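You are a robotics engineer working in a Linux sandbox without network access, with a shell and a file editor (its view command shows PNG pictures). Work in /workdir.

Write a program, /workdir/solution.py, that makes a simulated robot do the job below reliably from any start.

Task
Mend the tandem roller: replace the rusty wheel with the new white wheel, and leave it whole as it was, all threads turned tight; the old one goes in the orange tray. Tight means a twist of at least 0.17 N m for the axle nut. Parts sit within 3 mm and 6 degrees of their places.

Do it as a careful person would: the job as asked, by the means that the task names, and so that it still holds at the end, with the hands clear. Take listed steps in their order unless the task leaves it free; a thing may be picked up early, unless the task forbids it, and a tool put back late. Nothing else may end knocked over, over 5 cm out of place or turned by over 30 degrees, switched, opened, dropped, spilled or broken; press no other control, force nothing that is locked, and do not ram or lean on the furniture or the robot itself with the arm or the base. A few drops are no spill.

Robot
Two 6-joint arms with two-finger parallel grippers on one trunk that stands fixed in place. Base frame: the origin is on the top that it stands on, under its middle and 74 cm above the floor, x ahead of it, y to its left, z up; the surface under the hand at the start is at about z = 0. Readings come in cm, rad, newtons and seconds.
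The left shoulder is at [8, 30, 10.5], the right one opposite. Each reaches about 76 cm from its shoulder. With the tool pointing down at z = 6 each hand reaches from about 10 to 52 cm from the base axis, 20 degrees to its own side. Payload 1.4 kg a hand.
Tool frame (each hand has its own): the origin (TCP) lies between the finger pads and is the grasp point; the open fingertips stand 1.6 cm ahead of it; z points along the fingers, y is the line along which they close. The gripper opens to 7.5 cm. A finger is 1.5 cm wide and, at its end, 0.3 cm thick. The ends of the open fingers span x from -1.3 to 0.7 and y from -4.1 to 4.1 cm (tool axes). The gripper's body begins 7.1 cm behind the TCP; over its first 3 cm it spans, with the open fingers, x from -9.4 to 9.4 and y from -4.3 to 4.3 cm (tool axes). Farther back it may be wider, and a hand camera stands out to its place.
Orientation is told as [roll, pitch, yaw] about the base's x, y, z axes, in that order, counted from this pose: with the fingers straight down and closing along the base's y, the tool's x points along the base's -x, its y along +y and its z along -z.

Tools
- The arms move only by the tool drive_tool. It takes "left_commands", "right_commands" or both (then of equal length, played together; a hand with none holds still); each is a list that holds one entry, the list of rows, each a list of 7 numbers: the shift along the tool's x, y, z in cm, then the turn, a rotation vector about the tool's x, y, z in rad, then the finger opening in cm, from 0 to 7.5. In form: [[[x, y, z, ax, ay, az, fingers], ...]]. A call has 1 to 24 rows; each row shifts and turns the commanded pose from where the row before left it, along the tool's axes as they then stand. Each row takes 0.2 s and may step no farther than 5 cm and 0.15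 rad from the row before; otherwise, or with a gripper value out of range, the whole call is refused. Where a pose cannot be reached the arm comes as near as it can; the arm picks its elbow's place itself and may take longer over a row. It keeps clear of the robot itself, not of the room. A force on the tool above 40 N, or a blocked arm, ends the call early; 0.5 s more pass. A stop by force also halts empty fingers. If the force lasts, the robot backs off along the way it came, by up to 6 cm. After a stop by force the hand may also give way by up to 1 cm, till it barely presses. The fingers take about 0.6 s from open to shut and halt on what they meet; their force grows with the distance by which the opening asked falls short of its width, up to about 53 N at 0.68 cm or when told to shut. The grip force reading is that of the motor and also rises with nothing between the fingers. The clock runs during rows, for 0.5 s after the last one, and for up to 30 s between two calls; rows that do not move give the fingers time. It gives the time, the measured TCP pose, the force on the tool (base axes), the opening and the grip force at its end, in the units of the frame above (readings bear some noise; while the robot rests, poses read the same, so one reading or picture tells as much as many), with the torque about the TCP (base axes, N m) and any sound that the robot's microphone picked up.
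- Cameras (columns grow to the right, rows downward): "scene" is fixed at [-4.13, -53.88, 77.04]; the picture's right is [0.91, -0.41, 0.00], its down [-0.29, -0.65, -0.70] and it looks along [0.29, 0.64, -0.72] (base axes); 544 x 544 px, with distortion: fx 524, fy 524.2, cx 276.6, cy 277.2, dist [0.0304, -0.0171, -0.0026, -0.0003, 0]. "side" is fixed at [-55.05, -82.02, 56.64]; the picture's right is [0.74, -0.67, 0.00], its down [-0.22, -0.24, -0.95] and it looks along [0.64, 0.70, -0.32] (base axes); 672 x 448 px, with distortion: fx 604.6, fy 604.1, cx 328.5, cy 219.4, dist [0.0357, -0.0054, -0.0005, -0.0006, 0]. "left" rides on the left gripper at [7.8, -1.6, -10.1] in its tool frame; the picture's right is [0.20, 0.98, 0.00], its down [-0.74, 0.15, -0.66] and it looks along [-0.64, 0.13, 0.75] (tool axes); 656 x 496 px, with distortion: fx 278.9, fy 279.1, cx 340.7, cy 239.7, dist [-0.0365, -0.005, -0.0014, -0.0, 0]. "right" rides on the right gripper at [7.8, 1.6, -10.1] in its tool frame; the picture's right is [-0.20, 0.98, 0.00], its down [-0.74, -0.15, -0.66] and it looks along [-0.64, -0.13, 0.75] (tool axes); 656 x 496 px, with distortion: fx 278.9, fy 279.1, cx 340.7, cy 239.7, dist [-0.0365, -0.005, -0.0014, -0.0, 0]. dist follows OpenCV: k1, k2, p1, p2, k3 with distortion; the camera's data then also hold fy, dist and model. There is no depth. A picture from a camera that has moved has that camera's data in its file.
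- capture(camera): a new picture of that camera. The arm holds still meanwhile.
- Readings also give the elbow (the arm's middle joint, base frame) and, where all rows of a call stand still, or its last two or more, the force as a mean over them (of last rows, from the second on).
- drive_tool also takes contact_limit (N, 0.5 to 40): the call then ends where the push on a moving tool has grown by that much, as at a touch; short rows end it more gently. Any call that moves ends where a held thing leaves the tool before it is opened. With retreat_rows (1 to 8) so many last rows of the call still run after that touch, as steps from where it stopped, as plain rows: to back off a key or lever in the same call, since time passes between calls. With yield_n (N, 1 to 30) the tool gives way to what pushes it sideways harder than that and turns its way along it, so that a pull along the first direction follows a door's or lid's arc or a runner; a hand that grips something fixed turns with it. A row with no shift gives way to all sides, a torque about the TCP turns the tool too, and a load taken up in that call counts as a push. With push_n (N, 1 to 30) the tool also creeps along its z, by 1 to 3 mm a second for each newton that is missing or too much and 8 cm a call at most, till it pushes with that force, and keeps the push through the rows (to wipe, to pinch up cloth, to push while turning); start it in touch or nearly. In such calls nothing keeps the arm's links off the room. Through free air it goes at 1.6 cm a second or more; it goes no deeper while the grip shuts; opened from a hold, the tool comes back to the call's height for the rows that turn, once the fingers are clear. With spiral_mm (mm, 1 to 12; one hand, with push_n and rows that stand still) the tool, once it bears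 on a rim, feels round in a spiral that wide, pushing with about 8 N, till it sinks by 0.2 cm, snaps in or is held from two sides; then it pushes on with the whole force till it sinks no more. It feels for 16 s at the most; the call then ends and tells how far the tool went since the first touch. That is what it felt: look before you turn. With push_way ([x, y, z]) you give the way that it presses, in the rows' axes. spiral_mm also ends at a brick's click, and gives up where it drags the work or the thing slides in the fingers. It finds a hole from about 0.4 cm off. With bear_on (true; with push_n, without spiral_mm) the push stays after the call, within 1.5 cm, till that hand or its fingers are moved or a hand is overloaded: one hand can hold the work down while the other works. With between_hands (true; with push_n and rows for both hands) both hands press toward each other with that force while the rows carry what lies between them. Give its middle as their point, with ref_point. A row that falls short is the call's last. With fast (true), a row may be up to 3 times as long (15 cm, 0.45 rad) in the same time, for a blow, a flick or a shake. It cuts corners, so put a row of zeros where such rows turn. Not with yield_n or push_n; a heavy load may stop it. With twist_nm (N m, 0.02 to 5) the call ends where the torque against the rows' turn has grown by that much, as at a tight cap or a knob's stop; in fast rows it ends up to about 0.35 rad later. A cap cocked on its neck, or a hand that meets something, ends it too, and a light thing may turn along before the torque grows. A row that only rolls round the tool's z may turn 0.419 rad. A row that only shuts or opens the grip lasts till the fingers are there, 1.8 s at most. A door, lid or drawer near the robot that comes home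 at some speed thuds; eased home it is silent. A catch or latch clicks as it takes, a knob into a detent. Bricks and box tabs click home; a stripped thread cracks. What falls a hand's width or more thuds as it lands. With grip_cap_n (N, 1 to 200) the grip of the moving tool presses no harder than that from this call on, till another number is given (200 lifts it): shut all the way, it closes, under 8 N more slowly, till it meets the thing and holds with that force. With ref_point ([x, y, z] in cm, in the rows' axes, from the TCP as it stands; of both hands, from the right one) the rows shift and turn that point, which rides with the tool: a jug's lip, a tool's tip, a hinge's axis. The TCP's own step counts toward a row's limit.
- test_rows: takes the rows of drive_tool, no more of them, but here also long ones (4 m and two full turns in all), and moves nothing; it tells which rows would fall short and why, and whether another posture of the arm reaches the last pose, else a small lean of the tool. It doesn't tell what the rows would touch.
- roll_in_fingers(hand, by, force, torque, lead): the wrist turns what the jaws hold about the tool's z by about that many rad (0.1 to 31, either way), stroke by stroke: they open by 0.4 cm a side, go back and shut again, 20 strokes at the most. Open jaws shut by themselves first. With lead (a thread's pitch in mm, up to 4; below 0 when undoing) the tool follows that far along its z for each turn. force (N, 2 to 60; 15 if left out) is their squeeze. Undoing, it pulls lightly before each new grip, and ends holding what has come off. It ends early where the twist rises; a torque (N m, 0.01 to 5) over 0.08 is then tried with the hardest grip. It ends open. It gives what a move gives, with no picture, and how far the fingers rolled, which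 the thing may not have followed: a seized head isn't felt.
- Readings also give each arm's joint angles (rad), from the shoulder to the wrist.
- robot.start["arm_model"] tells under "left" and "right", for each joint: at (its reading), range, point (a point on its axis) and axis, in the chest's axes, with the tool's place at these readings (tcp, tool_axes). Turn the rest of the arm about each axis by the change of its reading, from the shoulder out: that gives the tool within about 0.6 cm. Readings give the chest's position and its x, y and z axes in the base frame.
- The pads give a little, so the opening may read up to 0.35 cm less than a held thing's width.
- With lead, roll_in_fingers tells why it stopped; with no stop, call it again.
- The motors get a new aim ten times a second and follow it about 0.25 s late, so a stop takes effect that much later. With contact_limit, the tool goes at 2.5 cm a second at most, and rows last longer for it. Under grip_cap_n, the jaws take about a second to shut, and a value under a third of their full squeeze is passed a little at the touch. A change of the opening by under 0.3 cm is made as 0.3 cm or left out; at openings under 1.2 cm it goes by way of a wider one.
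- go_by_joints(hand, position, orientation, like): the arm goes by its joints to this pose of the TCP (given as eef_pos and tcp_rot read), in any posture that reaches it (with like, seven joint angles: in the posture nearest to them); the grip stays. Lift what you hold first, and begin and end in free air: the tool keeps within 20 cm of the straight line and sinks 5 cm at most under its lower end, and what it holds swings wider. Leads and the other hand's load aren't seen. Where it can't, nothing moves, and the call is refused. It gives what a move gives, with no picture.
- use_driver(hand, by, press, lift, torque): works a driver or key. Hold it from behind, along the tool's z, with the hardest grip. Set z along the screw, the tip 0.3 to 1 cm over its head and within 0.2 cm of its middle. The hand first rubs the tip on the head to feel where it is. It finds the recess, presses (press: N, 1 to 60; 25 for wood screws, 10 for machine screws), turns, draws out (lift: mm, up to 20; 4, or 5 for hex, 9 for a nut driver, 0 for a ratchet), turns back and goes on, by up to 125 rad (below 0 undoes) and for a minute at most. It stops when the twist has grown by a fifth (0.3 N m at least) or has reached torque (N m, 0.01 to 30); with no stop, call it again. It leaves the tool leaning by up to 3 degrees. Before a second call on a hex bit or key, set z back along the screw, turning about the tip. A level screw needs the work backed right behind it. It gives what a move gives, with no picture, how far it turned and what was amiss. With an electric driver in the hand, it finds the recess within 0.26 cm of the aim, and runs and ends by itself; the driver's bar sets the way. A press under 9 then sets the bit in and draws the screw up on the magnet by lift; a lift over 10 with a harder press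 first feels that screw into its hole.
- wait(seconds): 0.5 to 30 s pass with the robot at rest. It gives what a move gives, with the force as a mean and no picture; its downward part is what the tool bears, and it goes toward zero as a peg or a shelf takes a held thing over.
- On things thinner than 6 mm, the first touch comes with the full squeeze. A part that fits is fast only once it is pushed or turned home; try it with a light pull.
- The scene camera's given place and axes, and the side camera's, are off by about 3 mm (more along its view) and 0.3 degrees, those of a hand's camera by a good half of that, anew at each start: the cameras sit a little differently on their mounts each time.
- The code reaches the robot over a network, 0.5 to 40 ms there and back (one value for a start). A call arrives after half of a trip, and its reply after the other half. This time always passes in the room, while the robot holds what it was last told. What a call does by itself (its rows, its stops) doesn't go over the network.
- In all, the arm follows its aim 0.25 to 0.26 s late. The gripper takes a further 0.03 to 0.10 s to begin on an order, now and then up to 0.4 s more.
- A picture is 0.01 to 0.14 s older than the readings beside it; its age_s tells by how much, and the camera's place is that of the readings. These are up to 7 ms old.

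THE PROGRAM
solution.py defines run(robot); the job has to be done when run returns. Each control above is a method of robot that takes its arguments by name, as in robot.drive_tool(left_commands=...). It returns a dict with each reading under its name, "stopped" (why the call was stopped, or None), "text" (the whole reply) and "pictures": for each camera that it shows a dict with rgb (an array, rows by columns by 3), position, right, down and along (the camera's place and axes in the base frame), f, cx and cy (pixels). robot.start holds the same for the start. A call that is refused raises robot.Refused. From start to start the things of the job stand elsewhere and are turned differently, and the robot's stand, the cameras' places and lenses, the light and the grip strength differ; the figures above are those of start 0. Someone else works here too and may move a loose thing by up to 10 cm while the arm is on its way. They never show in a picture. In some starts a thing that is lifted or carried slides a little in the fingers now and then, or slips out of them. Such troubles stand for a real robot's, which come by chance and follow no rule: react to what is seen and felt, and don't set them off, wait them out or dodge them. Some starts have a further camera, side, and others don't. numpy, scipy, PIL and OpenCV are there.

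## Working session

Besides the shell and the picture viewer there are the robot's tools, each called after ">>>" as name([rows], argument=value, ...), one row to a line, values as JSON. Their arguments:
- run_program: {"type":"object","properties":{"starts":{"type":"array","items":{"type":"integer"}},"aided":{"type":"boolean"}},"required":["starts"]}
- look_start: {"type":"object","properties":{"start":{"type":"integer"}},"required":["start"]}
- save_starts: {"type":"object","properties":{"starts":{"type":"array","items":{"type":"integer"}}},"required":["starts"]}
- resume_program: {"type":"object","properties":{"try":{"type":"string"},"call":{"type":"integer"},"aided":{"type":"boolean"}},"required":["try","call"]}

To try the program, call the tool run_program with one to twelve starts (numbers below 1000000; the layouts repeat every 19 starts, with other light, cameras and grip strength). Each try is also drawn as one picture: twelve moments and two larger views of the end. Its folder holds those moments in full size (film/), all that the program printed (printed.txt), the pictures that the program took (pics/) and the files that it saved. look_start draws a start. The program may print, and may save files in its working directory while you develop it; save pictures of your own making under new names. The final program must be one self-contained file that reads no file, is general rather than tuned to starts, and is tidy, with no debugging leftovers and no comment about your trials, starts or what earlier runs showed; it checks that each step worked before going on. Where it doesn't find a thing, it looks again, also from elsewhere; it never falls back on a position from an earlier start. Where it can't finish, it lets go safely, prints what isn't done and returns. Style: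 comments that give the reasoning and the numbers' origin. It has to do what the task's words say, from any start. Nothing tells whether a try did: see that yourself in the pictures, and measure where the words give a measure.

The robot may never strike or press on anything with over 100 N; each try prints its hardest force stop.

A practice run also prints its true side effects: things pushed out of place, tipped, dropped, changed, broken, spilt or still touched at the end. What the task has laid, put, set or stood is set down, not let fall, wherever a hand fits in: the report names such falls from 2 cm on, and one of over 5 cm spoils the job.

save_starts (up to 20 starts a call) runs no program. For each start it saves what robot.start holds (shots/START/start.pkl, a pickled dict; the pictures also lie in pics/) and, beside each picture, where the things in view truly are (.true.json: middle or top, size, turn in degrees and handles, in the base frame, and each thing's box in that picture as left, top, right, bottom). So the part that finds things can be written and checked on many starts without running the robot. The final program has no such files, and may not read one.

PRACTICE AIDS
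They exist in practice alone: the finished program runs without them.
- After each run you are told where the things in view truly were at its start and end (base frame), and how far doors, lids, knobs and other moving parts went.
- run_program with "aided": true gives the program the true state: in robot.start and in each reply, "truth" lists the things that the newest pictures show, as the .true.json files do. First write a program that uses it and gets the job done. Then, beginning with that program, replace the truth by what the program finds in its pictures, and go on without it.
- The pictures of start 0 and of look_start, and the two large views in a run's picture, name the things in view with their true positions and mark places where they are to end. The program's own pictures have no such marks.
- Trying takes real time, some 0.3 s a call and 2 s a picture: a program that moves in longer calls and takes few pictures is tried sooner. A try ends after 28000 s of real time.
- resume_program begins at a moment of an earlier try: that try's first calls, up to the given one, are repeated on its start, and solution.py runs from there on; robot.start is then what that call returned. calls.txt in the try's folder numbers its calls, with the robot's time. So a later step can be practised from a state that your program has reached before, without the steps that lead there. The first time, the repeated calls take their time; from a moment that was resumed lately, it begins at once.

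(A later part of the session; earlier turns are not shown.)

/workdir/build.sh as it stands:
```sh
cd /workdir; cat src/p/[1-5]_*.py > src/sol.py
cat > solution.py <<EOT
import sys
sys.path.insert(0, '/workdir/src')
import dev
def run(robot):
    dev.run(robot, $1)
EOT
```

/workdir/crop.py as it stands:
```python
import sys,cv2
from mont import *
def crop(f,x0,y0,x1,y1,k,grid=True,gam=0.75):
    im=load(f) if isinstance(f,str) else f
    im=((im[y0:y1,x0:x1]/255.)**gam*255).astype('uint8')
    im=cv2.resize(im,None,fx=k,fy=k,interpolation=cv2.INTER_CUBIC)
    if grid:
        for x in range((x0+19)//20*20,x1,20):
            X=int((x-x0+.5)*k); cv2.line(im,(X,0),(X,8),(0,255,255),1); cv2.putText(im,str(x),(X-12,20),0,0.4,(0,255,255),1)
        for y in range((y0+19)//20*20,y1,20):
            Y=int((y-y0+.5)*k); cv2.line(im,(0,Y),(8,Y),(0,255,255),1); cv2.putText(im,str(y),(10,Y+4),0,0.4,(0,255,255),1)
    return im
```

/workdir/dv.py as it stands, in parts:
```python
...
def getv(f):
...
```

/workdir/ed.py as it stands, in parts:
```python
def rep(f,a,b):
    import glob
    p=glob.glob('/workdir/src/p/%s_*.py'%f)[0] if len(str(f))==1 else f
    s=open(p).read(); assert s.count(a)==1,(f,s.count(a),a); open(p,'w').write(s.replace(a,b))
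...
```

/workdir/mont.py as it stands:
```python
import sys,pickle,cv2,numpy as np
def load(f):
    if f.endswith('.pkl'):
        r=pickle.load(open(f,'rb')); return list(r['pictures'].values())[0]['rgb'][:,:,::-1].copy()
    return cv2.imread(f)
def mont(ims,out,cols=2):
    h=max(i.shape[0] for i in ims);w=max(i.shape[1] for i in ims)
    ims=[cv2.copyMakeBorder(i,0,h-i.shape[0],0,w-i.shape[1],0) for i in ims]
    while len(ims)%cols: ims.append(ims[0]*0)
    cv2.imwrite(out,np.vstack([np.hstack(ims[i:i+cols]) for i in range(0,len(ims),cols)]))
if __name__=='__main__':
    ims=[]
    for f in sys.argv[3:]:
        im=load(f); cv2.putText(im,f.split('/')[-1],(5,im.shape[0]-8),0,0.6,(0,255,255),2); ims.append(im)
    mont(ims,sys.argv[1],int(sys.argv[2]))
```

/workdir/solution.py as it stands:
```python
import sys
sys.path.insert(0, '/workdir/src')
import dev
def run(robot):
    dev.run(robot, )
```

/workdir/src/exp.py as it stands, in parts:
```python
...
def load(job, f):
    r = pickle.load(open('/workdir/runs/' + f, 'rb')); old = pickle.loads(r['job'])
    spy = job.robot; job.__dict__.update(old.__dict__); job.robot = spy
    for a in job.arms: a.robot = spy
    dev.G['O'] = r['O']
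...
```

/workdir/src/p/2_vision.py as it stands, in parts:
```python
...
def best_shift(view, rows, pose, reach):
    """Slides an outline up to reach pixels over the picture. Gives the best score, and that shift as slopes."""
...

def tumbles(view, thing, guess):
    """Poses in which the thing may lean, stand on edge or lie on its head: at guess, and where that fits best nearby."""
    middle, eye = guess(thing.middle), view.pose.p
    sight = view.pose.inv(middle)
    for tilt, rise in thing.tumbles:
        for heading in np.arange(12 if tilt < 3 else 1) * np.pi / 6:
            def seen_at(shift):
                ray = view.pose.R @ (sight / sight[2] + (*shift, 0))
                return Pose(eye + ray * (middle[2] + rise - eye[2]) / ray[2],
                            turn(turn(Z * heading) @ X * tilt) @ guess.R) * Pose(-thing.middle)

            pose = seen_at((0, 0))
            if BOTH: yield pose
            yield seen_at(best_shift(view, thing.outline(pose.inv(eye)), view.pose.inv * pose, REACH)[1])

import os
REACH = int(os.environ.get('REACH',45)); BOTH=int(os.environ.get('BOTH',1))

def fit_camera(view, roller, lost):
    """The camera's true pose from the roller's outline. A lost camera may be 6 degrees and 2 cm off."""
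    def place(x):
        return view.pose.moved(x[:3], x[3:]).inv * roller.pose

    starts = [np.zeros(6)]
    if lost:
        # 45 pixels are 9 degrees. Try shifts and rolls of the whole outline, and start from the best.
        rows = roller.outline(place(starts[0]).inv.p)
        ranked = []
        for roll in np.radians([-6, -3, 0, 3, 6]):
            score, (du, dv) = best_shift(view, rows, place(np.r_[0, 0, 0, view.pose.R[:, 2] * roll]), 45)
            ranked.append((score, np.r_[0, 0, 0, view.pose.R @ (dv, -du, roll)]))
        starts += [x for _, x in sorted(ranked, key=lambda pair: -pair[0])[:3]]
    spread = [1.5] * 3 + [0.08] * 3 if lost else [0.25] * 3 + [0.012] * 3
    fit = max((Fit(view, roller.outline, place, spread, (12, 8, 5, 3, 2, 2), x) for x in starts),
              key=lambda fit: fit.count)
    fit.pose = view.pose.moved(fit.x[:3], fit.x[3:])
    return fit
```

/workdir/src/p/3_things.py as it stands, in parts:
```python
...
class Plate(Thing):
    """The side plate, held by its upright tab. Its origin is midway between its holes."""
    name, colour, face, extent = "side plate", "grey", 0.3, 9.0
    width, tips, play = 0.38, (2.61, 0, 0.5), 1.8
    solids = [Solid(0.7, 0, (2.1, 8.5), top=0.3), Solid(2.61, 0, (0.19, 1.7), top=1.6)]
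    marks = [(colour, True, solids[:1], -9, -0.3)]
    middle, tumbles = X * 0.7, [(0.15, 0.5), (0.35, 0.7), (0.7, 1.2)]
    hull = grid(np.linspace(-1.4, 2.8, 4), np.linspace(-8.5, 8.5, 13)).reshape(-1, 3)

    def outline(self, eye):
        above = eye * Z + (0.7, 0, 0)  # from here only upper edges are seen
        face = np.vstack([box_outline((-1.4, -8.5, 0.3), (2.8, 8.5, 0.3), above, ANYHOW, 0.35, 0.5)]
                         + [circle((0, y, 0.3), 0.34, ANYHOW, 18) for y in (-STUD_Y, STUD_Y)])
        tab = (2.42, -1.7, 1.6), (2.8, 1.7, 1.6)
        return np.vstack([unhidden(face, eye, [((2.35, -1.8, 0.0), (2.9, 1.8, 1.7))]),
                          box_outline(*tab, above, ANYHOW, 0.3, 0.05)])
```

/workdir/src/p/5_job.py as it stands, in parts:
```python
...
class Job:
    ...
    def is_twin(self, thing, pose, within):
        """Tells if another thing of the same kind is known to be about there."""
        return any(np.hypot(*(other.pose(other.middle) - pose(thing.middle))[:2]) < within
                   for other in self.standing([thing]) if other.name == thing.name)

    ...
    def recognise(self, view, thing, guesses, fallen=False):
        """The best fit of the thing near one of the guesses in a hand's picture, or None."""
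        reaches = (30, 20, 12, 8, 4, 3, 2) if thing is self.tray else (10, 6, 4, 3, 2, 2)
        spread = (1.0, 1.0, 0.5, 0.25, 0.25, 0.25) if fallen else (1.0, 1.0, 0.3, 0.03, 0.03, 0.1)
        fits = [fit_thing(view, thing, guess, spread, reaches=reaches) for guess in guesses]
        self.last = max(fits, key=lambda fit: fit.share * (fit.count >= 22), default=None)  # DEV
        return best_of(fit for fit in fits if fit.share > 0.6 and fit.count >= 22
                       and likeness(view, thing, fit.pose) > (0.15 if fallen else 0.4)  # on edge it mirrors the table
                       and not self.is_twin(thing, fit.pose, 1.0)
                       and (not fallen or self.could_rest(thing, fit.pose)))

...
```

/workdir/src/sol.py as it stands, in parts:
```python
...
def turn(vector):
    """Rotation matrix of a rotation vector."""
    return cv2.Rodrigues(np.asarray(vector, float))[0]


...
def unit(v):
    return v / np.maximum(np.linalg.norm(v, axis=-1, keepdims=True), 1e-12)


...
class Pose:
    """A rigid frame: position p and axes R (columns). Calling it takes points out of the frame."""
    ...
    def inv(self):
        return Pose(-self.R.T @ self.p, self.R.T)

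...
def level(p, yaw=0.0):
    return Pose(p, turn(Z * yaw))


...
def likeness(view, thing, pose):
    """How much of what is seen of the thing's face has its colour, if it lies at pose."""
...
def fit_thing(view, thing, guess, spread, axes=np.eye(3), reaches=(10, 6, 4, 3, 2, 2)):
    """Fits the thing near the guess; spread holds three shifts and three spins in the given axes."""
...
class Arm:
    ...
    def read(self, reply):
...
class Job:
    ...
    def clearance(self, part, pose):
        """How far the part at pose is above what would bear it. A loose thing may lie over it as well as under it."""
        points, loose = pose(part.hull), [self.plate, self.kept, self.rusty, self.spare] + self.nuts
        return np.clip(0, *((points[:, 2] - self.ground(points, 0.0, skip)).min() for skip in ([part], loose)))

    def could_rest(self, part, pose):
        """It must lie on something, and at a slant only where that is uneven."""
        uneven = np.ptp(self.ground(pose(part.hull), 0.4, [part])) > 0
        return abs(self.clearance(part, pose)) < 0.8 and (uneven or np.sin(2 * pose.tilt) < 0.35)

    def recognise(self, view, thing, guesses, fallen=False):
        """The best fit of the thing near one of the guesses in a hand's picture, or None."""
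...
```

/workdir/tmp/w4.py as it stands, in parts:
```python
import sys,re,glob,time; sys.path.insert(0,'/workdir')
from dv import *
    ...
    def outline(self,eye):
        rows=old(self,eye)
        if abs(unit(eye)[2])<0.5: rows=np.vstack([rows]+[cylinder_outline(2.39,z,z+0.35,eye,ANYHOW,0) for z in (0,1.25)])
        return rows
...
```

```bash
cd /workdir; cat ed.py; cat > /tmp/e1.py <<'EOF'
import sys; sys.path.insert(0,'/workdir')
from ed import *
s=open('/workdir/src/p/2_vision.py').read()
a=s.index('def tumbles('); b=s.index('def fit_camera(')
new='''def tumbles(view, thing, guess):
    """Poses in which the thing may lean, stand on edge or lie on its head, each where it fits best near guess."""
    middle, eye = guess(thing.middle), view.pose.p
    sight = view.pose.inv(middle)

    def seen_at(shift, rise, R):
        ray = view.pose.R @ (sight / sight[2] + (*shift, 0))
        return Pose(eye + ray * (middle[2] + rise - eye[2]) / ray[2], R) * Pose(-thing.middle)

    for tilt, rise in thing.tumbles:
        for heading in np.arange(12 if tilt < 3 else 1) * np.pi / 6:
            pose = seen_at((0, 0), rise, turn(turn(Z * heading) @ X * tilt) @ guess.R)
            shift = best_shift(view, thing.outline(pose.inv(eye)), view.pose.inv * pose, 40)[1]  # 2 cm from close by
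            yield seen_at(shift, rise, pose.R)


'''
open('/workdir/src/p/2_vision.py','w').write(s[:a]+new+s[b:])
EOF
python /tmp/e1.py; sh build.sh ""; cat tmp/w4.py; cat src/dev.py | head -150
```

```text
def rep(f,a,b):
    import glob
    p=glob.glob('/workdir/src/p/%s_*.py'%f)[0] if len(str(f))==1 else f
    s=open(p).read(); assert s.count(a)==1,(f,s.count(a),a); open(p,'w').write(s.replace(a,b))
def between(f,a,b,new):
    import glob
    p=glob.glob('/workdir/src/p/%s_*.py'%f)[0] if len(str(f))==1 else f
    s=open(p).read(); assert s.count(a)==1,(f,s.count(a),a); i=s.index(a); j=s.index(b,i+1) if b else len(s); open(p,'w').write(s[:i]+new+s[j:])
import sys,re,glob,time; sys.path.insert(0,'/workdir')
from dv import *
import sol
from multiprocessing import Pool
cases=pickle.load(open('tmp/w_cases.pkl','rb'))
V=sys.argv[1]
def one(c):
    f,g,t,tilt,name=c
    v=getv(f); job=v.job
    for a in job.arms: a.__dict__.setdefault('mishaps',[])
    part={'new white wheel':job.spare,'rusty wheel':job.rusty,'side plate':job.plate}[name]
    rec=[]; o=job.recognise
    job.recognise=lambda *a,**k:(rec.append(o(*a,**k)),rec[-1])[1]
    t0=time.process_time(); ok=job.pinpoint(v,part); dt=time.process_time()-t0
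    if not ok: return name,'miss',dt,f
    tl=np.degrees(part.pose.tilt); e=np.hypot(*(v.O.inv(part.pose(part.middle))-t-(.7*(name=='side plate'),0,0))[:2])
    return name,('good' if abs(tl-min(tilt,180-tilt))<12 and e<0.8 else 'wrong'),dt,f,round(tl),tilt,round(float(e),2),[r and (int(r.count),round(float(r.share),2)) for r in rec]
if 'E' in V:
    old=Wheel.outline
    def outline(self,eye):
        rows=old(self,eye)
        if abs(unit(eye)[2])<0.5: rows=np.vstack([rows]+[cylinder_outline(2.39,z,z+0.35,eye,ANYHOW,0) for z in (0,1.25)])
        return rows
    Wheel.outline=outline
if 'H' in V:
  def recognise(self, view, thing, guesses, fallen=False):
        reaches = (30, 20, 12, 8, 4, 3, 2) if thing is self.tray else (10, 6, 4, 3, 2, 2)
        spread = (1.0, 1.0, 0.5, 0.25, 0.25, 0.25) if fallen else (1.0, 1.0, 0.3, 0.03, 0.03, 0.1)
        fits = [fit_thing(view, thing, guess, spread, reaches=reaches) for guess in guesses]
        if fallen:
            fits += [fit_thing(view, thing, fit.pose.moved(thing.solids[0].radius * 0.3 * turn(Z * yaw) @ X), spread, reaches=reaches) for fit in sorted(fits,key=lambda f:-f.evidence)[:6] for yaw in HEADINGS[::4]]
        return best_of(fit for fit in fits if fit.share > 0.6 and fit.count >= 22
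                       and likeness(view, thing, fit.pose) > (0.15 if fallen else 0.4)
                       and (not fallen or self.could_rest(thing, fit.pose)))
  sol.Job.recognise=recognise
if __name__=='__main__':
    cv2.setNumThreads(1)
    with Pool(2) as p: R=p.map(one,[c for c in cases if ('wheel' in c[4]) != ('P' in V)],2)
    from collections import Counter
    print(V,sorted(Counter(r[:2] for r in R).items()),np.mean([r[2] for r in R]))
    if len(sys.argv)>2:
        for r in R:
            if r[1]!='good' or (r[0][0]=='n' and r[5]>60): print(r[1],r[3:])
"""Development wrapper: logs, saves pictures and the job's state. Not part of the solution."""
import sys, pickle, time, traceback, numpy as np
import sol
from sol import *
np.set_printoptions(linewidth=250, suppress=True, precision=2)
class Spy:
    def __init__(s, robot, n=0):
        s.r, s.start, s.Refused, s.n, s.t, s.truth = robot, robot.start, robot.Refused, n, robot.start.get('time_s', 0), None
    def __getattr__(s, k):
        f = getattr(s.r, k)
        def g(**kw):
            r = f(**kw); s.n += 1; s.last = r; s.t = r.get('time_s', s.t); s.truth = r.get('truth', s.truth)
            if k in ('drive_tool', 'go_by_joints'):
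                arms = G['job'].arms if 'job' in G else []
                pickle.dump(dict(n=s.n, k=k, kw=kw, r={a: b for a, b in r.items() if a not in ('pictures', 'truth')}, aim={a.side: a.aim.copy() for a in arms}, part={a.side: a.part and a.part.name for a in arms}), G.setdefault('calls', None) or G.__setitem__('calls', open('calls.pkl', 'wb')) or G['calls']); G['calls'].flush()
            if k == 'drive_tool':
                extra = [l[:110] for l in r['text'].split('\n') if not l.startswith(('time_s', 'left_', 'right_', 'chest', 'stops so far')) and 'joints allow' not in l]
                if extra: log('!!', extra)
            return r
        return g
G = {}
class Abort(Exception): pass
def log(*a):
    s = G['spy']; print(f'[{s.n} {s.t:.0f}s]', *a, file=G['f'], flush=True)
def rel(p):
    return G['job'].roller.pose.inv(p) if G['job'].roller.pose is not None else p
def true_near(name, p):
    """truth of the nearest thing of that name, in the true roller frame"""
    s = G['spy']
    if not s.truth or 'O' not in G: return ''
    key = {'new white wheel': 'white wheel'}.get(name, name)
    c = [(np.array([*t['centre'][:2], t['foot_top_z'][0]]) - G['O'] - (0.7 * (key == 'side plate'), 0, 0), t['tilt'], t['yaw']) for t in s.truth if t['name'] == key and 'centre' in t]
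    if not c: return 'true: unseen'
    b = min(c, key=lambda c: np.linalg.norm(c[0] - p)); return f'true {b[0]} tilt {b[1]} yaw {b[2]}'
def freeze(job):
    keep = [(o, o.robot) for o in [job] + job.arms]
    for o, _ in keep: o.robot = None
    last, job.last = getattr(job, 'last', None), None
    b = pickle.dumps(job)
    for o, r in keep: o.robot = r
    job.last = last
    return b
def patch():
    def wrap_(cls, name, after=None, before=None):
        f = getattr(cls, name)
        def g(self, *a, **k):
            if before: before(self, *a, **k)
            r = f(self, *a, **k)
            if after: after(self, r, *a, **k)
            return r
        setattr(cls, name, g)
    def keep(job, v, tag):
        s = G['spy']; pic = list(s.last['pictures'].values())[0]
        pickle.dump(dict(pictures={tag: pic}, side=tag, cam=(v.pose.p, v.pose.R), table=v.table, free=np.packbits(v.free), job=freeze(job), truth=s.truth, O=G.get('O')), open(f'v{s.n:04d}_{tag}.pkl', 'wb'))
    def b_look(job, arm): G['before'] = arm.pose
    def a_look(job, v, arm):
        g = G['before'].gap(arm.pose)
        log('look', arm.side, v.fit.count, round(v.fit.share, 2), 'corr' if v.gauged else 'NOFIX', g[:3], np.degrees(g[3:]).round(1), 'at', rel(arm.pose.p), 'yaw', round(np.degrees(arm.pose.yaw)), 'tilt', round(np.degrees(arm.pose.tilt), 1), 'w', arm.width)
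        keep(job, v, arm.side)
    wrap_(Job, 'look', a_look, b_look)
    wrap_(Job, 'overview', lambda job, v, camera='scene': (log('overview', camera), keep(job, v, camera)))
    def fit_log(tag, job, thing, extra=''):
        f = job.last; p = rel(f.pose.p)
        log('  ', tag, thing.name, f.count, round(f.share, 2), p, 'tilt', round(np.degrees(np.arccos(f.pose.R[2, 2])), 1), 'yaw', round(np.degrees(f.pose.yaw), 1), extra, true_near(thing.name, p))
    wrap_(Job, 'recognise', lambda job, r, v, thing, guess, *a, **k: (r and setattr(job, 'last', r), job.last and fit_log(('seen' if r else 'NOT') + str(len(guess)), job, thing, round(likeness(v, thing, job.last.pose), 2))))
    wrap_(Job, 'nut_height', lambda job, r, arm, nut: fit_log('height' if r else 'NOT', job, nut))
    wrap_(Job, 'measure', lambda job, r, arm, *a, **k: fit_log('held', job, arm.part, f'{arm.held.p} x {job.last.x}'))
    wrap_(Job, 'tighten', lambda job, r, arm, nut: log('tighten', r, np.array(job.torques)))
    wrap_(Job, 'free_spot', lambda job, r, part, u: log('spot', part.name, rel(r.p)))
    wrap_(Job, 'go', before=lambda job, arm, goal, *a, **k: log('go', arm.side, rel(goal.p), round(np.degrees(goal.yaw)), 'tilt', round(np.degrees(goal.tilt))))
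    def b_settle(arm, *a, **k): G['n0'] = G['spy'].n
    wrap_(Arm, 'settle', lambda arm, r, *a, **k: G['spy'].n > G['n0'] and log('   settle', round(r, 2), 'calls', G['spy'].n - G['n0']), b_settle)
    def state(arm): return rel(arm.pose.p), 'yaw', round(np.degrees(arm.pose.yaw)), 'tilt', round(np.degrees(arm.pose.tilt), 1), 'w', arm.width, 'g', arm.reply[arm.side + '_grasp_force'], 'F', arm.reply[arm.side + '_wrist_force'], 'T', arm.torque
    wrap_(Arm, 'roll', lambda arm, r, start, c, by, *a, **k: abs(by) > .1 and log('   roll', round(np.degrees(by)), *state(arm), true_near('axle nut', rel(c))))
    wrap_(Arm, 'travel', lambda arm, r, goal, *a, **k: log('   travel', rel(goal.p), '->', *state(arm)))
    wrap_(Arm, 'jaws', lambda arm, r, o: log('   jaws', o, *state(arm)))
    wrap_(Job, 'drag_clear', before=lambda job, part: log('PRINT drag', rel(part.pose(part.middle)), part.pose.R[:, 2]))
    wrap_(Job, 'roll_over', before=lambda job, part: log('PRINT roll_over', rel(part.pose(part.middle)), part.pose.R[:, 2]))
    def b_rec(job, arm): log('RECOVER', arm.side, arm.part and arm.part.name)
    wrap_(Job, 'recover', before=b_rec)
    def pr(*a):
        log('PRINT', *a); G['np'] = G.get('np', 0) + 1
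        if G['np'] < (1 if 'limit' in G else 5) or a[0] in ('done', 'FAILED'): print(' '.join(map(str, a))[:120])
        G['nf'] = (G.get('nf', 0) + 1) * ('not to be found' in a[0])
        if G['nf'] > 1 and G.get('limit') == 1000: G['nf'] = -1; raise Abort()
        if G['np'] > G.get('limit', 8) and a[0].startswith('Trouble'): raise RuntimeError('too many troubles')
    sol.print = pr
def chaos(p, names):
    """simulated slips in carrying"""
    rng = np.random.default_rng(int(abs(G['spy'].start['left_eef_pos'][0] * 100 + G['spy'].start['right_eef_pos'][2] * 1e4))); f = Arm.follow; G['limit'] = 30; count = {}
    def follow(arm, poses, free=True):
        if arm.part and poses[0].apart(poses[-1]) > 3 and any(n in arm.part.name for n in names) and rng.random() < p and count.get((arm.part, G.get('step')), 0) < 2 and sys._getframe(3).f_code.co_name != 'recover':
            count[arm.part, G.get('step')] = count.get((arm.part, G.get('step')), 0) + 1
            f(arm, poses[:rng.integers(1, len(poses))], free); o = arm.opening
            log('DROP', arm.part.name, rel((arm.pose * arm.held).p))
            arm.robot.drive_tool(**{arm.side + '_commands': [[[0.] * 6 + [min(7.5, arm.part.width + 0.8)]]]}); arm.told = arm.part.width + 0.8
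            arm.robot.wait(seconds=1); arm.jaws(o)
            raise Trouble('DROPPED')
        f(arm, poses, free)
    Arm.follow = follow
def run(robot, resume=None, only=None, call=None, drops=None):
    t0 = time.time(); G['f'] = open('log.txt', 'w')
    spy = G['spy'] = Spy(robot); first = 0
    patch()
    if drops: chaos(*drops)
    if resume:
        d = pickle.load(open('/workdir/runs/' + resume, 'rb')); job = pickle.loads(d['job']); first, spy.n = d['step'], d['n']
        if d.get('O') is not None: G['O'] = d['O']
        for o in [job] + job.arms: o.robot = spy
    else:
        job = Job(spy)
        if 'truth' in robot.start:
            G['O'] = np.array([[*t['centre'][:2], 0] for t in robot.start['truth'] if t['name'] == 'side plate'][0]) - (0.7, 0, 0)
    G['job'] = job
    pickle.dump({a: b for a, b in robot.start.items() if a not in ('pictures', 'truth')}, open('start.pkl', 'wb'))
    if callable(only): return only(job)
    steps = job.steps()
    try:
        for i in range(first, len(steps)):
            if only and i not in only: continue
            pickle.dump(dict(job=freeze(job), step=i, n=spy.n, O=G.get('O')), open(f'state{i}.pkl', 'wb'))
            G['step'] = i; log('=== STEP', i, steps[i][0], f'real {time.time() - t0:.0f}s')
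            job.persist(*steps[i][1:])
        job.park(); sol.print('done')
    except Exception as e:
        log(traceback.format_exc()); sol.print('FAILED', steps[i][0], repr(e))
    log('cal', [getattr(a, 'cal', None) for a in job.arms], f'real {time.time() - t0:.0f}s')
def probe(job, nut, way, tag):
    """torque (beyond the open hand's friction) against the nut's true turn"""
    arm, low, high = job.stroke_range(nut); job.straddle(arm, nut, (low + high) / 2)
    arm.roll(job.nut_grip(nut, arm.pose.yaw), nut.pose.p, way * 0.2, free=True); friction = arm.torque
    start = job.squared(arm, nut); arm.jaws(nut.width - 1); rows = []
    def yaw():
        G['spy'].capture(camera=arm.side)
        c = [t for t in G['spy'].truth if t['name'] == 'axle nut' and abs(t['centre'][1] - G['O'][1] - rel(nut.pose.p)[1]) < 1]
        return c[0]['yaw'] if c else np.nan
    y0 = yaw()
    for step in range(22):
        arm.roll(Pose(nut.pose.p, turn(way * Z * 0.015 * step)) * start.moved(-nut.pose.p), nut.pose.p, way * 0.015)
        rows.append((round(-way * (arm.torque - friction), 2), round((yaw() - y0 + 180) % 360 - 180)))
        if abs(rows[-1][1]) > (7 if way > 0 else 3): break
    log('PROBE', tag, 'way', way, 'friction', friction, rows)
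    arm.jaws(nut.width + nut.play); job.rise(arm, job.safe_height(arm, arm.pose))
def probed(job):
    steps = job.steps()
    for i, step in enumerate(steps):
        G['step'] = i; log('=== STEP', i, step[0])
        if i == 2: probe(job, job.nuts[1], 1, 'delivered'); probe(job, job.nuts[0], -1, 'delivered')
        job.persist(*step[1:])
    probe(job, job.nuts[1], 1, 'mine'); probe(job, job.nuts[0], -1, 'mine'); job.park(); sol.print('done')
```

```bash
cd /workdir; export OMP_NUM_THREADS=1 OPENBLAS_NUM_THREADS=1; cat > /tmp/e2.py <<'EOF'
import sys; sys.path.insert(0,'/workdir')
from ed import *
rep(5,'''                       and not self.is_twin(thing, fit.pose, 1.0)
''','''                       and (thing.round or unit(fit.pose.inv(view.pose.p))[2] > 0.3)  # a mere line fits anywhere
                       and not self.is_twin(thing, fit.pose, 1.0)
''')
EOF
python /tmp/e2.py; sh build.sh ""; (time python tmp/w4.py P v) 2>&1 | tail -40
```

```text
P [(('side plate', 'good'), 58), (('side plate', 'wrong'), 20)] 8.137501104923075
wrong ('runs/034_start202/v0131_left.pkl', 0, 17, 13.19, [None, (28, 0.85)])
wrong ('runs/034_start202/v0137_left.pkl', 0, 17, 0.21, [None, (96, 0.76)])
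wrong ('runs/034_start202/v0139_left.pkl', 0, 17, 0.5, [(93, 0.68), (101, 0.75)])
wrong ('runs/036_start226/v0132_left.pkl', 0, 20, 0.11, [(93, 0.64), (93, 0.64), (94, 0.64)])
wrong ('runs/036_start226/v0136_left.pkl', 0, 20, 0.13, [None, (92, 0.64), (93, 0.65)])
wrong ('runs/036_start226/v0138_left.pkl', 0, 20, 0.16, [(92, 0.79), (92, 0.79)])
wrong ('runs/036_start226/v0147_right.pkl', 0, 20, 0.15, [(105, 0.85)])
wrong ('runs/036_start226/v0158_left.pkl', 0, 20, 0.14, [(92, 0.63), (92, 0.63), (93, 0.63)])
wrong ('runs/036_start226/v0160_left.pkl', 0, 20, 0.2, [(87, 0.76), (87, 0.76)])
wrong ('runs/036_start226/v0165_left.pkl', 0, 20, 0.25, [(90, 0.78), (90, 0.78)])
wrong ('runs/036_start226/v0172_left.pkl', 0, 20, 0.13, [(91, 0.62), (93, 0.64), (97, 0.67)])
wrong ('runs/036_start226/v0174_left.pkl', 0, 20, 0.14, [(91, 0.8), (91, 0.8)])
wrong ('runs/036_start226/v0180_left.pkl', 0, 20, 0.22, [(100, 0.81), (100, 0.81)])
wrong ('runs/036_start226/v0183_left.pkl', 0, 20, 0.99, [(88, 0.77), (88, 0.77)])
wrong ('runs/036_start226/v0192_left.pkl', 0, 20, 0.14, [None, (90, 0.64), (94, 0.67)])
wrong ('runs/036_start226/v0194_left.pkl', 0, 20, 0.15, [(95, 0.82), (95, 0.82)])
wrong ('runs/036_start226/v0199_left.pkl', 0, 20, 0.24, [(98, 0.82), (98, 0.82)])
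wrong ('runs/036_start226/v0207_left.pkl', 0, 20, 0.11, [(90, 0.62), (91, 0.62), (94, 0.64)])
wrong ('runs/036_start226/v0211_right.pkl', 0, 20, 0.12, [(88, 0.78), (88, 0.78)])
wrong ('runs/036_start226/v0215_right.pkl', 0, 20, 0.11, [(86, 0.76), (102, 0.87)])

real	5m26.091s
user	10m19.886s
sys	0m15.872s
```

```bash
cd /workdir; export OMP_NUM_THREADS=1 OPENBLAS_NUM_THREADS=1; cat dv.py | head -60; cat > tmp/p5.py <<'EOF'
import sys,re,glob,time; sys.path.insert(0,'/workdir')
from dv import *
import sol
for f in sys.argv[1:]:
    v=getv(f); job=v.job
    for a in job.arms: a.__dict__.setdefault('mishaps',[])
    part=job.plate
    print(f, part.lost, v.O.inv(part.pose.p), np.degrees(part.pose.yaw), [ (t['centre'],t['tilt'],t['yaw'],t['foot_top_z']) for t in pickle.load(open(f,'rb'))['truth'] if t['name']=='side plate'])
    flat=job.recognise(v,part,[part.pose]) 
    g=level(part.pose(part.middle), part.pose.yaw) * Pose(-part.middle)
    fits=[fit_thing(v,part,p,(1.0, 1.0, 0.5, 0.25, 0.25, 0.25)) for p in tumbles(v,part,g)]
    for ft in sorted(fits,key=lambda f:-f.evidence)[:6]:
        print('  ',ft.count,round(ft.share,2),v.O.inv(ft.pose.p),np.degrees(ft.pose.tilt).round(),np.degrees(ft.pose.yaw).round(),ft.pose.R[:,2],round(likeness(v,part,ft.pose),2),job.could_rest(part,ft.pose),round(job.clearance(part,ft.pose),2))
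EOF
python tmp/p5.py runs/036_start226/v0132_left.pkl runs/036_start226/v0138_left.pkl runs/036_start226/v0147_right.pkl runs/036_start226/v0160_left.pkl
```

```text
import pickle,sys,glob
sys.path.insert(0,'/workdir/src')
from sol import *
from crop import crop
from mont import mont,load
np.set_printoptions(linewidth=200,suppress=True,precision=2)
def getv(f):
    r=pickle.load(open(f,'rb')); v=View(r['pictures'][r['side']]); v.r=r
    if 'cam' in r:
        v.pose=Pose(*r['cam']); v.table=r['table']; v.job=pickle.loads(r['job']); v.O=v.job.roller.pose
        v.free=np.unpackbits(r['free'])[:v.free.size].reshape(v.free.shape)
        v.arm={a.side:a for a in v.job.arms}.get(r['side'])
    else:
        v.mount=Pose(*r['mount']); v.tool=Pose(*r['pose']); v.pose=v.tool*v.mount; v.O=Pose(*r['O'])
    return v
def ray(v,u,w):
    p=np.array([[[u,w]]],float)
    K=np.array([[v.f[0],0,v.c[0]],[0,v.f[1],v.c[1]],[0,0,1]])
    x=cv2.undistortPoints(p,K,v.dist)[0,0]
    return v.pose.R@np.r_[x,1]
def onz(v,u,w,z):
    d=ray(v,u,w); return v.pose.p+d*(z-v.pose.p[2])/d[2]
def bgr(v): return np.ascontiguousarray(v.r['pictures'][v.r['side']]['rgb'][:,:,::-1])
def overlay(v,curves,box,k,gam=0.75):
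    x0,y0,x1,y1=box
    im=crop(bgr(v),x0,y0,x1,y1,k,gam=gam)
    for c in curves:
        for u,w in v.project(c): cv2.circle(im,(int((u-x0+.5)*k),int((w-y0+.5)*k)),1,(0,0,255),-1)
    return im
def showfit(v,fit,size=420,pad=12):
    goal,miss,found,rows,normal=fit.dbg; uv=goal+miss[:,None]*normal
    x0,y0=np.maximum(uv.min(0)-pad,0).astype(int); x1,y1=np.minimum(uv.max(0)+pad,v.free.shape[::-1]).astype(int)
    k=size/max(x1-x0,y1-y0); im=crop(bgr(v),x0,y0,x1,y1,k,grid=False)
    for p,m,f in zip(uv,miss,found):
        cv2.circle(im,tuple(((p-(x0,y0)+.5)*k).astype(int)),2,(0,255,0) if f and abs(m)<.7 else (0,0,255),-1)
    cv2.putText(im,f'{fit.count} {fit.share:.2f}',(3,15),0,.5,(0,255,255),1)
    return im
def circ(c,r,n=40):
    a=np.arange(n)*2*np.pi/n; return np.array(c)+r*np.c_[np.cos(a),np.sin(a),0*a]
runs/036_start226/v0132_left.pkl True [-7.63 -0.91  1.37] -0.777236197345084 [([31.1, 5.0, 1.5], 20, -90.0, [0.0, 3.0])]
   88 0.61 [-7.53 -0.97  1.15] 1.0 -1.0 [-0.01  0.02  1.  ] 0.82 True 0.0
   78 0.55 [-8.33 -0.19  2.21] 20.0 -3.0 [0.32 0.1  0.94] 0.95 True 0.24
   78 0.55 [-8.32 -0.19  2.2 ] 20.0 -3.0 [0.32 0.1  0.94] 0.95 True 0.23
   75 0.53 [-8.17 -0.87  1.9 ] 18.0 -3.0 [0.3  0.1  0.95] 0.96 True 0.04
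   73 0.51 [-8.16 -0.39  1.87] 18.0 -3.0 [0.3  0.1  0.95] 0.96 True 0.02
   73 0.51 [-8.   -0.52  1.52] 19.0 -4.0 [0.29 0.14 0.95] 0.96 True -0.68
runs/036_start226/v0138_left.pkl False [-7.58 -0.98  1.24] -0.19722054585628193 [([31.1, 5.0, 1.5], 20, -90.0, [0.0, 3.0])]
   107 0.9 [-7.64 -0.97  1.11] 21.0 -0.0 [0.35 0.01 0.94] 0.94 True 0.02
   107 0.9 [-7.64 -0.97  1.11] 21.0 -0.0 [0.35 0.01 0.94] 0.94 True 0.02
   99 0.85 [-7.43 -0.73  1.72] 4.0 -1.0 [-0.06 -0.03  1.  ] 0.87 True 0.19
   99 0.85 [-7.43 -0.73  1.72] 4.0 -1.0 [-0.06 -0.03  1.  ] 0.87 True 0.19
   99 0.85 [-7.43 -0.73  1.72] 4.0 -1.0 [-0.06 -0.03  1.  ] 0.87 True 0.19
   99 0.85 [-7.43 -0.73  1.72] 4.0 -1.0 [-0.06 -0.03  1.  ] 0.87 True 0.19
runs/036_start226/v0147_right.pkl False [-7.46 -0.89  1.45] -0.31797028570599833 [([31.1, 5.0, 1.5], 20, -90.0, [0.0, 3.0])]
   101 0.8 [-7.51 -1.14  1.35] 4.0 0.0 [0.06 0.03 1.  ] 0.88 True 0.0
   101 0.8 [-7.51 -1.14  1.34] 4.0 0.0 [0.06 0.03 1.  ] 0.88 True 0.0
   99 0.8 [-7.47 -1.55  1.61] 2.0 -0.0 [ 0.02 -0.03  1.  ] 0.86 True 0.18
   100 0.79 [-7.51 -1.14  1.35] 4.0 0.0 [0.06 0.03 1.  ] 0.88 True 0.0
   98 0.8 [-7.47 -1.53  1.61] 2.0 -0.0 [ 0.02 -0.03  1.  ] 0.86 True 0.18
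   99 0.79 [-7.51 -1.14  1.35] 4.0 0.0 [0.06 0.03 1.  ] 0.88 True 0.0
runs/036_start226/v0160_left.pkl False [-7.59 -0.98  1.26] -0.5779288787635296 [([31.1, 5.0, 1.5], 20, -90.0, [0.0, 3.0])]
   109 0.93 [-7.66 -0.93  1.14] 20.0 -0.0 [0.34 0.01 0.94] 0.98 True 0.04
   105 0.91 [-7.66 -0.93  1.15] 20.0 -0.0 [0.34 0.02 0.94] 0.98 True 0.03
   93 0.82 [-7.43 -0.69  1.77] 5.0 -0.0 [-0.08 -0.03  1.  ] 0.9 True 0.21
   93 0.8 [-7.44 -0.69  1.72] 5.0 -0.0 [-0.07 -0.04  1.  ] 0.9 True 0.15
   90 0.8 [-7.44 -0.7   1.76] 5.0 -1.0 [-0.07 -0.03  1.  ] 0.89 True 0.21
   90 0.79 [-7.44 -0.7   1.76] 4.0 -1.0 [-0.07 -0.03  1.  ] 0.89 True 0.21
```

```bash
cd /workdir; export OMP_NUM_THREADS=1 OPENBLAS_NUM_THREADS=1; python - <<'EOF'
import sys; sys.path.insert(0,'/workdir')
from ed import *
rep(3,"[(0.15, 0.5), (0.35, 0.7), (0.7, 1.2)]","[(0.15, 0.3), (0.35, -0.3), (0.35, 0.7), (0.7, 1.2)]")
rep('tmp/w4.py',"    rec=[]; o=job.recognise\n","    part.lost=part.lost or 'L' in V\n    rec=[]; o=job.recognise\n")
EOF
sh build.sh ""; (time python tmp/w4.py PL v) 2>&1 | tail -40
```

```text
PL [(('side plate', 'good'), 72), (('side plate', 'wrong'), 6)] 13.159470822038458
wrong ('runs/036_start226/v0132_left.pkl', 0, 20, 0.11, [(93, 0.64), (93, 0.64), (96, 0.66)])
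wrong ('runs/036_start226/v0136_left.pkl', 0, 20, 0.13, [None, (92, 0.64), (94, 0.65)])
wrong ('runs/036_start226/v0158_left.pkl', 0, 20, 0.14, [(92, 0.63), (92, 0.63), (99, 0.68)])
wrong ('runs/036_start226/v0172_left.pkl', 0, 20, 0.13, [(91, 0.62), (93, 0.64), (94, 0.64)])
wrong ('runs/036_start226/v0192_left.pkl', 0, 20, 0.14, [None, (90, 0.64), (94, 0.67)])
wrong ('runs/036_start226/v0207_left.pkl', 0, 20, 0.11, [(90, 0.62), (91, 0.62), (96, 0.67)])

real	8m47.659s
user	16m50.263s
sys	0m17.134s
```

```bash
cd /workdir; ls shots | head -80 | tr '\n' ' '; ls shots/6 shots/6/pics; python - <<'EOF'
import pickle,json,glob
for s in (6,12,0):
    d=pickle.load(open(f'shots/{s}/start.pkl','rb')); print(s,d['left_eef_pos'],d['right_eef_pos'],{k:v['position'] for k,v in d['pictures'].items()})
    for f in glob.glob(f'shots/{s}/pics/*scene*.true.json'):
        t=json.load(open(f)); t=t if isinstance(t,list) else t.get('things',t)
        for x in t: print('   ',{k:x[k] for k in x if k in('name','centre','size','foot_top_z')})
EOF
```

```text
0 1 10 100 101 102 103 104 105 106 107 108 109 11 110 111 112 113 114 115 116 117 118 119 12 120 121 122 123 124 125 126 127 128 129 13 130 131 132 133 134 135 136 137 138 139 14 140 141 142 143 144 145 146 147 148 149 15 150 151 152 153 154 155 156 16 17 18 2 3 4 5 6 7 8 9 shots/6:
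pics
start.pkl

shots/6/pics:
000_left.json
000_left.png
000_left.true.json
000_right.json
000_right.png
000_right.true.json
000_scene.json
000_scene.png
000_scene.true.json
000_side.json
000_side.png
000_side.true.json
6 [38.78, 21.97, 12.66] [39.81, -29.53, 12.23] {'scene': array([-12.06,  34.  ,  82.33]), 'right': array([ 32.27, -28.07,  22.52]), 'left': array([31.12, 20.55, 22.87]), 'side': array([ 14.93, -77.57,  49.  ])}
    {'name': 'white wheel', 'centre': [32.8, 4.6, 2.4], 'size': [4.8, 4.8, 1.6], 'foot_top_z': [1.6, 3.2]}
    {'name': 'white wheel', 'centre': [21.1, 6.3, 0.8], 'size': [4.8, 4.8, 1.6], 'foot_top_z': [0.0, 1.6]}
    {'name': 'side plate', 'centre': [33.5, 1.0, 4.1], 'size': [17.0, 4.2, 1.6], 'foot_top_z': [3.3, 4.9]}
    {'name': 'axle nut', 'centre': [32.8, 4.6, 4.2], 'size': [2.4, 2.4, 1.3], 'foot_top_z': [3.6, 4.9]}
    {'name': 'axle nut', 'centre': [32.8, -2.6, 4.2], 'size': [2.4, 2.4, 1.3], 'foot_top_z': [3.6, 4.9]}
    {'name': 'rusty wheel', 'centre': [32.8, -2.6, 2.4], 'size': [4.8, 4.8, 1.6], 'foot_top_z': [1.6, 3.2]}
    {'name': 'orange tray', 'size': [11.0, 14.0]}
    {'name': 'orange tray', 'centre': [32.8, -22.5, 1.5], 'size': [12.0, 15.0, 3.0], 'foot_top_z': [0.0, 3.0]}
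    {'name': 'plate gasket', 'centre': [35.8, -43.5, 2.0], 'size': [19.8, 4.8, 0.3], 'foot_top_z': [1.8, 2.1]}
    {'name': 'leaflet', 'centre': [53.9, 11.8, 13.3], 'size': [42.0, 19.3, 26.5], 'foot_top_z': [0.0, 26.5]}
    {'name': 'parts board', 'centre': [33.8, -46.5, 0.9], 'size': [16.0, 29.0, 1.8], 'foot_top_z': [0.0, 1.8]}
    {'name': 'plate nut', 'centre': [22.0, -40.7, 1.5], 'size': [2.4, 2.4, 1.3], 'foot_top_z': [0.8, 2.1]}
    {'name': 'backplate', 'centre': [35.8, -50.7, 2.1], 'size': [19.4, 4.4, 0.6], 'foot_top_z': [1.8, 2.4]}
    {'name': 'plate nut', 'centre': [22.0, -46.3, 1.5], 'size': [2.4, 2.4, 1.3], 'foot_top_z': [0.8, 2.1]}
    {'name': 'door offcut', 'centre': [37.8, -69.0, 3.2], 'size': [21.0, 12.0, 6.3], 'foot_top_z': [0.0, 6.3]}
    {'name': 'leaflet', 'centre': [58.9, -69.0, 13.3], 'size': [42.0, 19.3, 26.5], 'foot_top_z': [0.0, 26.5]}
12 [38.87, 21.95, 12.91] [39.84, -29.42, 12.17] {'scene': array([-33.21,  44.95,  67.21]), 'right': array([ 32.28, -27.78,  22.51]), 'left': array([31.16, 20.51, 23.14]), 'side': array([-10.  , -70.3 ,  50.88])}
    {'name': 'white wheel', 'centre': [32.8, 14.6, 2.4], 'size': [4.8, 4.8, 1.6], 'foot_top_z': [1.6, 3.2]}
    {'name': 'white wheel', 'centre': [17.8, 8.9, 0.8], 'size': [4.8, 4.8, 1.6], 'foot_top_z': [0.0, 1.6]}
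    {'name': 'side plate', 'centre': [33.5, 11.0, 4.1], 'size': [17.0, 4.2, 1.6], 'foot_top_z': [3.3, 4.9]}
    {'name': 'axle nut', 'centre': [32.8, 14.6, 4.2], 'size': [2.4, 2.4, 1.3], 'foot_top_z': [3.6, 4.9]}
    {'name': 'axle nut', 'centre': [32.8, 7.4, 4.2], 'size': [2.4, 2.4, 1.3], 'foot_top_z': [3.6, 4.9]}
    {'name': 'rusty wheel', 'centre': [32.8, 7.4, 2.4], 'size': [4.8, 4.8, 1.6], 'foot_top_z': [1.6, 3.2]}
    {'name': 'orange tray', 'size': [11.0, 14.0]}
    {'name': 'plate gasket', 'centre': [35.8, -33.5, 2.0], 'size': [19.8, 4.8, 0.3], 'foot_top_z': [1.8, 2.1]}
    {'name': 'leaflet', 'centre': [52.4, 20.5, 13.3], 'size': [42.0, 19.3, 26.5], 'foot_top_z': [0.0, 26.5]}
    {'name': 'parts board', 'centre': [33.8, -36.5, 0.9], 'size': [16.0, 29.0, 1.8], 'foot_top_z': [0.0, 1.8]}
    {'name': 'backplate', 'centre': [35.8, -40.7, 2.1], 'size': [19.4, 4.4, 0.6], 'foot_top_z': [1.8, 2.4]}
    {'name': 'plate nut', 'centre': [22.0, -30.7, 1.5], 'size': [2.4, 2.4, 1.3], 'foot_top_z': [0.8, 2.1]}
    {'name': 'orange tray', 'centre': [32.8, -12.5, 1.5], 'size': [12.0, 15.0, 3.0], 'foot_top_z': [0.0, 3.0]}
    {'name': 'plate nut', 'centre': [22.0, -36.3, 1.5], 'size': [2.4, 2.4, 1.3], 'foot_top_z': [0.8, 2.1]}
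    {'name': 'thumb turn', 'centre': [22.0, -42.1, 1.9], 'size': [3.0, 3.0, 2.1], 'foot_top_z': [0.8, 2.9]}
    {'name': 'door offcut', 'centre': [37.8, -59.0, 3.2], 'size': [21.0, 12.0, 6.3], 'foot_top_z': [0.0, 6.3]}
0 [39.77, 29.47, 11.39] [39.84, -29.5, 12.15] {'scene': array([ -4.13, -53.88,  77.04]), 'right': array([ 32.37, -27.93,  22.48]), 'left': array([32.14, 27.97, 21.63]), 'side': array([-55.05, -82.02,  56.64])}
    {'name': 'white wheel', 'centre': [32.8, 4.6, 2.4], 'size': [4.8, 4.8, 1.6], 'foot_top_z': [1.6, 3.2]}
    {'name': 'white wheel', 'centre': [18.0, 23.2, 0.8], 'size': [4.8, 4.8, 1.6], 'foot_top_z': [0.0, 1.6]}
    {'name': 'side plate', 'centre': [33.5, 1.0, 4.1], 'size': [17.0, 4.2, 1.6], 'foot_top_z': [3.3, 4.9]}
    {'name': 'axle nut', 'centre': [32.8, 4.6, 4.2], 'size': [2.4, 2.4, 1.3], 'foot_top_z': [3.6, 4.9]}
    {'name': 'axle nut', 'centre': [32.8, -2.6, 4.2], 'size': [2.4, 2.4, 1.3], 'foot_top_z': [3.6, 4.9]}
    {'name': 'rusty wheel', 'centre': [32.8, -2.6, 2.4], 'size': [4.8, 4.8, 1.6], 'foot_top_z': [1.6, 3.2]}
    {'name': 'orange tray', 'size': [11.0, 14.0]}
    {'name': 'orange tray', 'centre': [32.8, -22.5, 1.5], 'size': [12.0, 15.0, 3.0], 'foot_top_z': [0.0, 3.0]}
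    {'name': 'plate gasket', 'centre': [35.8, -43.5, 2.0], 'size': [19.8, 4.8, 0.3], 'foot_top_z': [1.8, 2.1]}
    {'name': 'parts board', 'centre': [33.8, -46.5, 0.9], 'size': [16.0, 29.0, 1.8], 'foot_top_z': [0.0, 1.8]}
    {'name': 'plate nut', 'centre': [22.0, -40.7, 1.5], 'size': [2.4, 2.4, 1.3], 'foot_top_z': [0.8, 2.1]}
    {'name': 'backplate', 'centre': [35.8, -50.7, 2.1], 'size': [19.4, 4.4, 0.6], 'foot_top_z': [1.8, 2.4]}
    {'name': 'plate nut', 'centre': [22.0, -46.3, 1.5], 'size': [2.4, 2.4, 1.3], 'foot_top_z': [0.8, 2.1]}
    {'name': 'thumb turn', 'centre': [22.0, -52.1, 1.9], 'size': [3.0, 3.0, 2.1], 'foot_top_z': [0.8, 2.9]}
    {'name': 'leaflet', 'centre': [59.7, 1.9, 13.3], 'size': [42.0, 19.3, 26.5], 'foot_top_z': [0.0, 26.5]}
    {'name': 'door offcut', 'centre': [37.8, -69.0, 3.2], 'size': [21.0, 12.0, 6.3], 'foot_top_z': [0.0, 6.3]}
```

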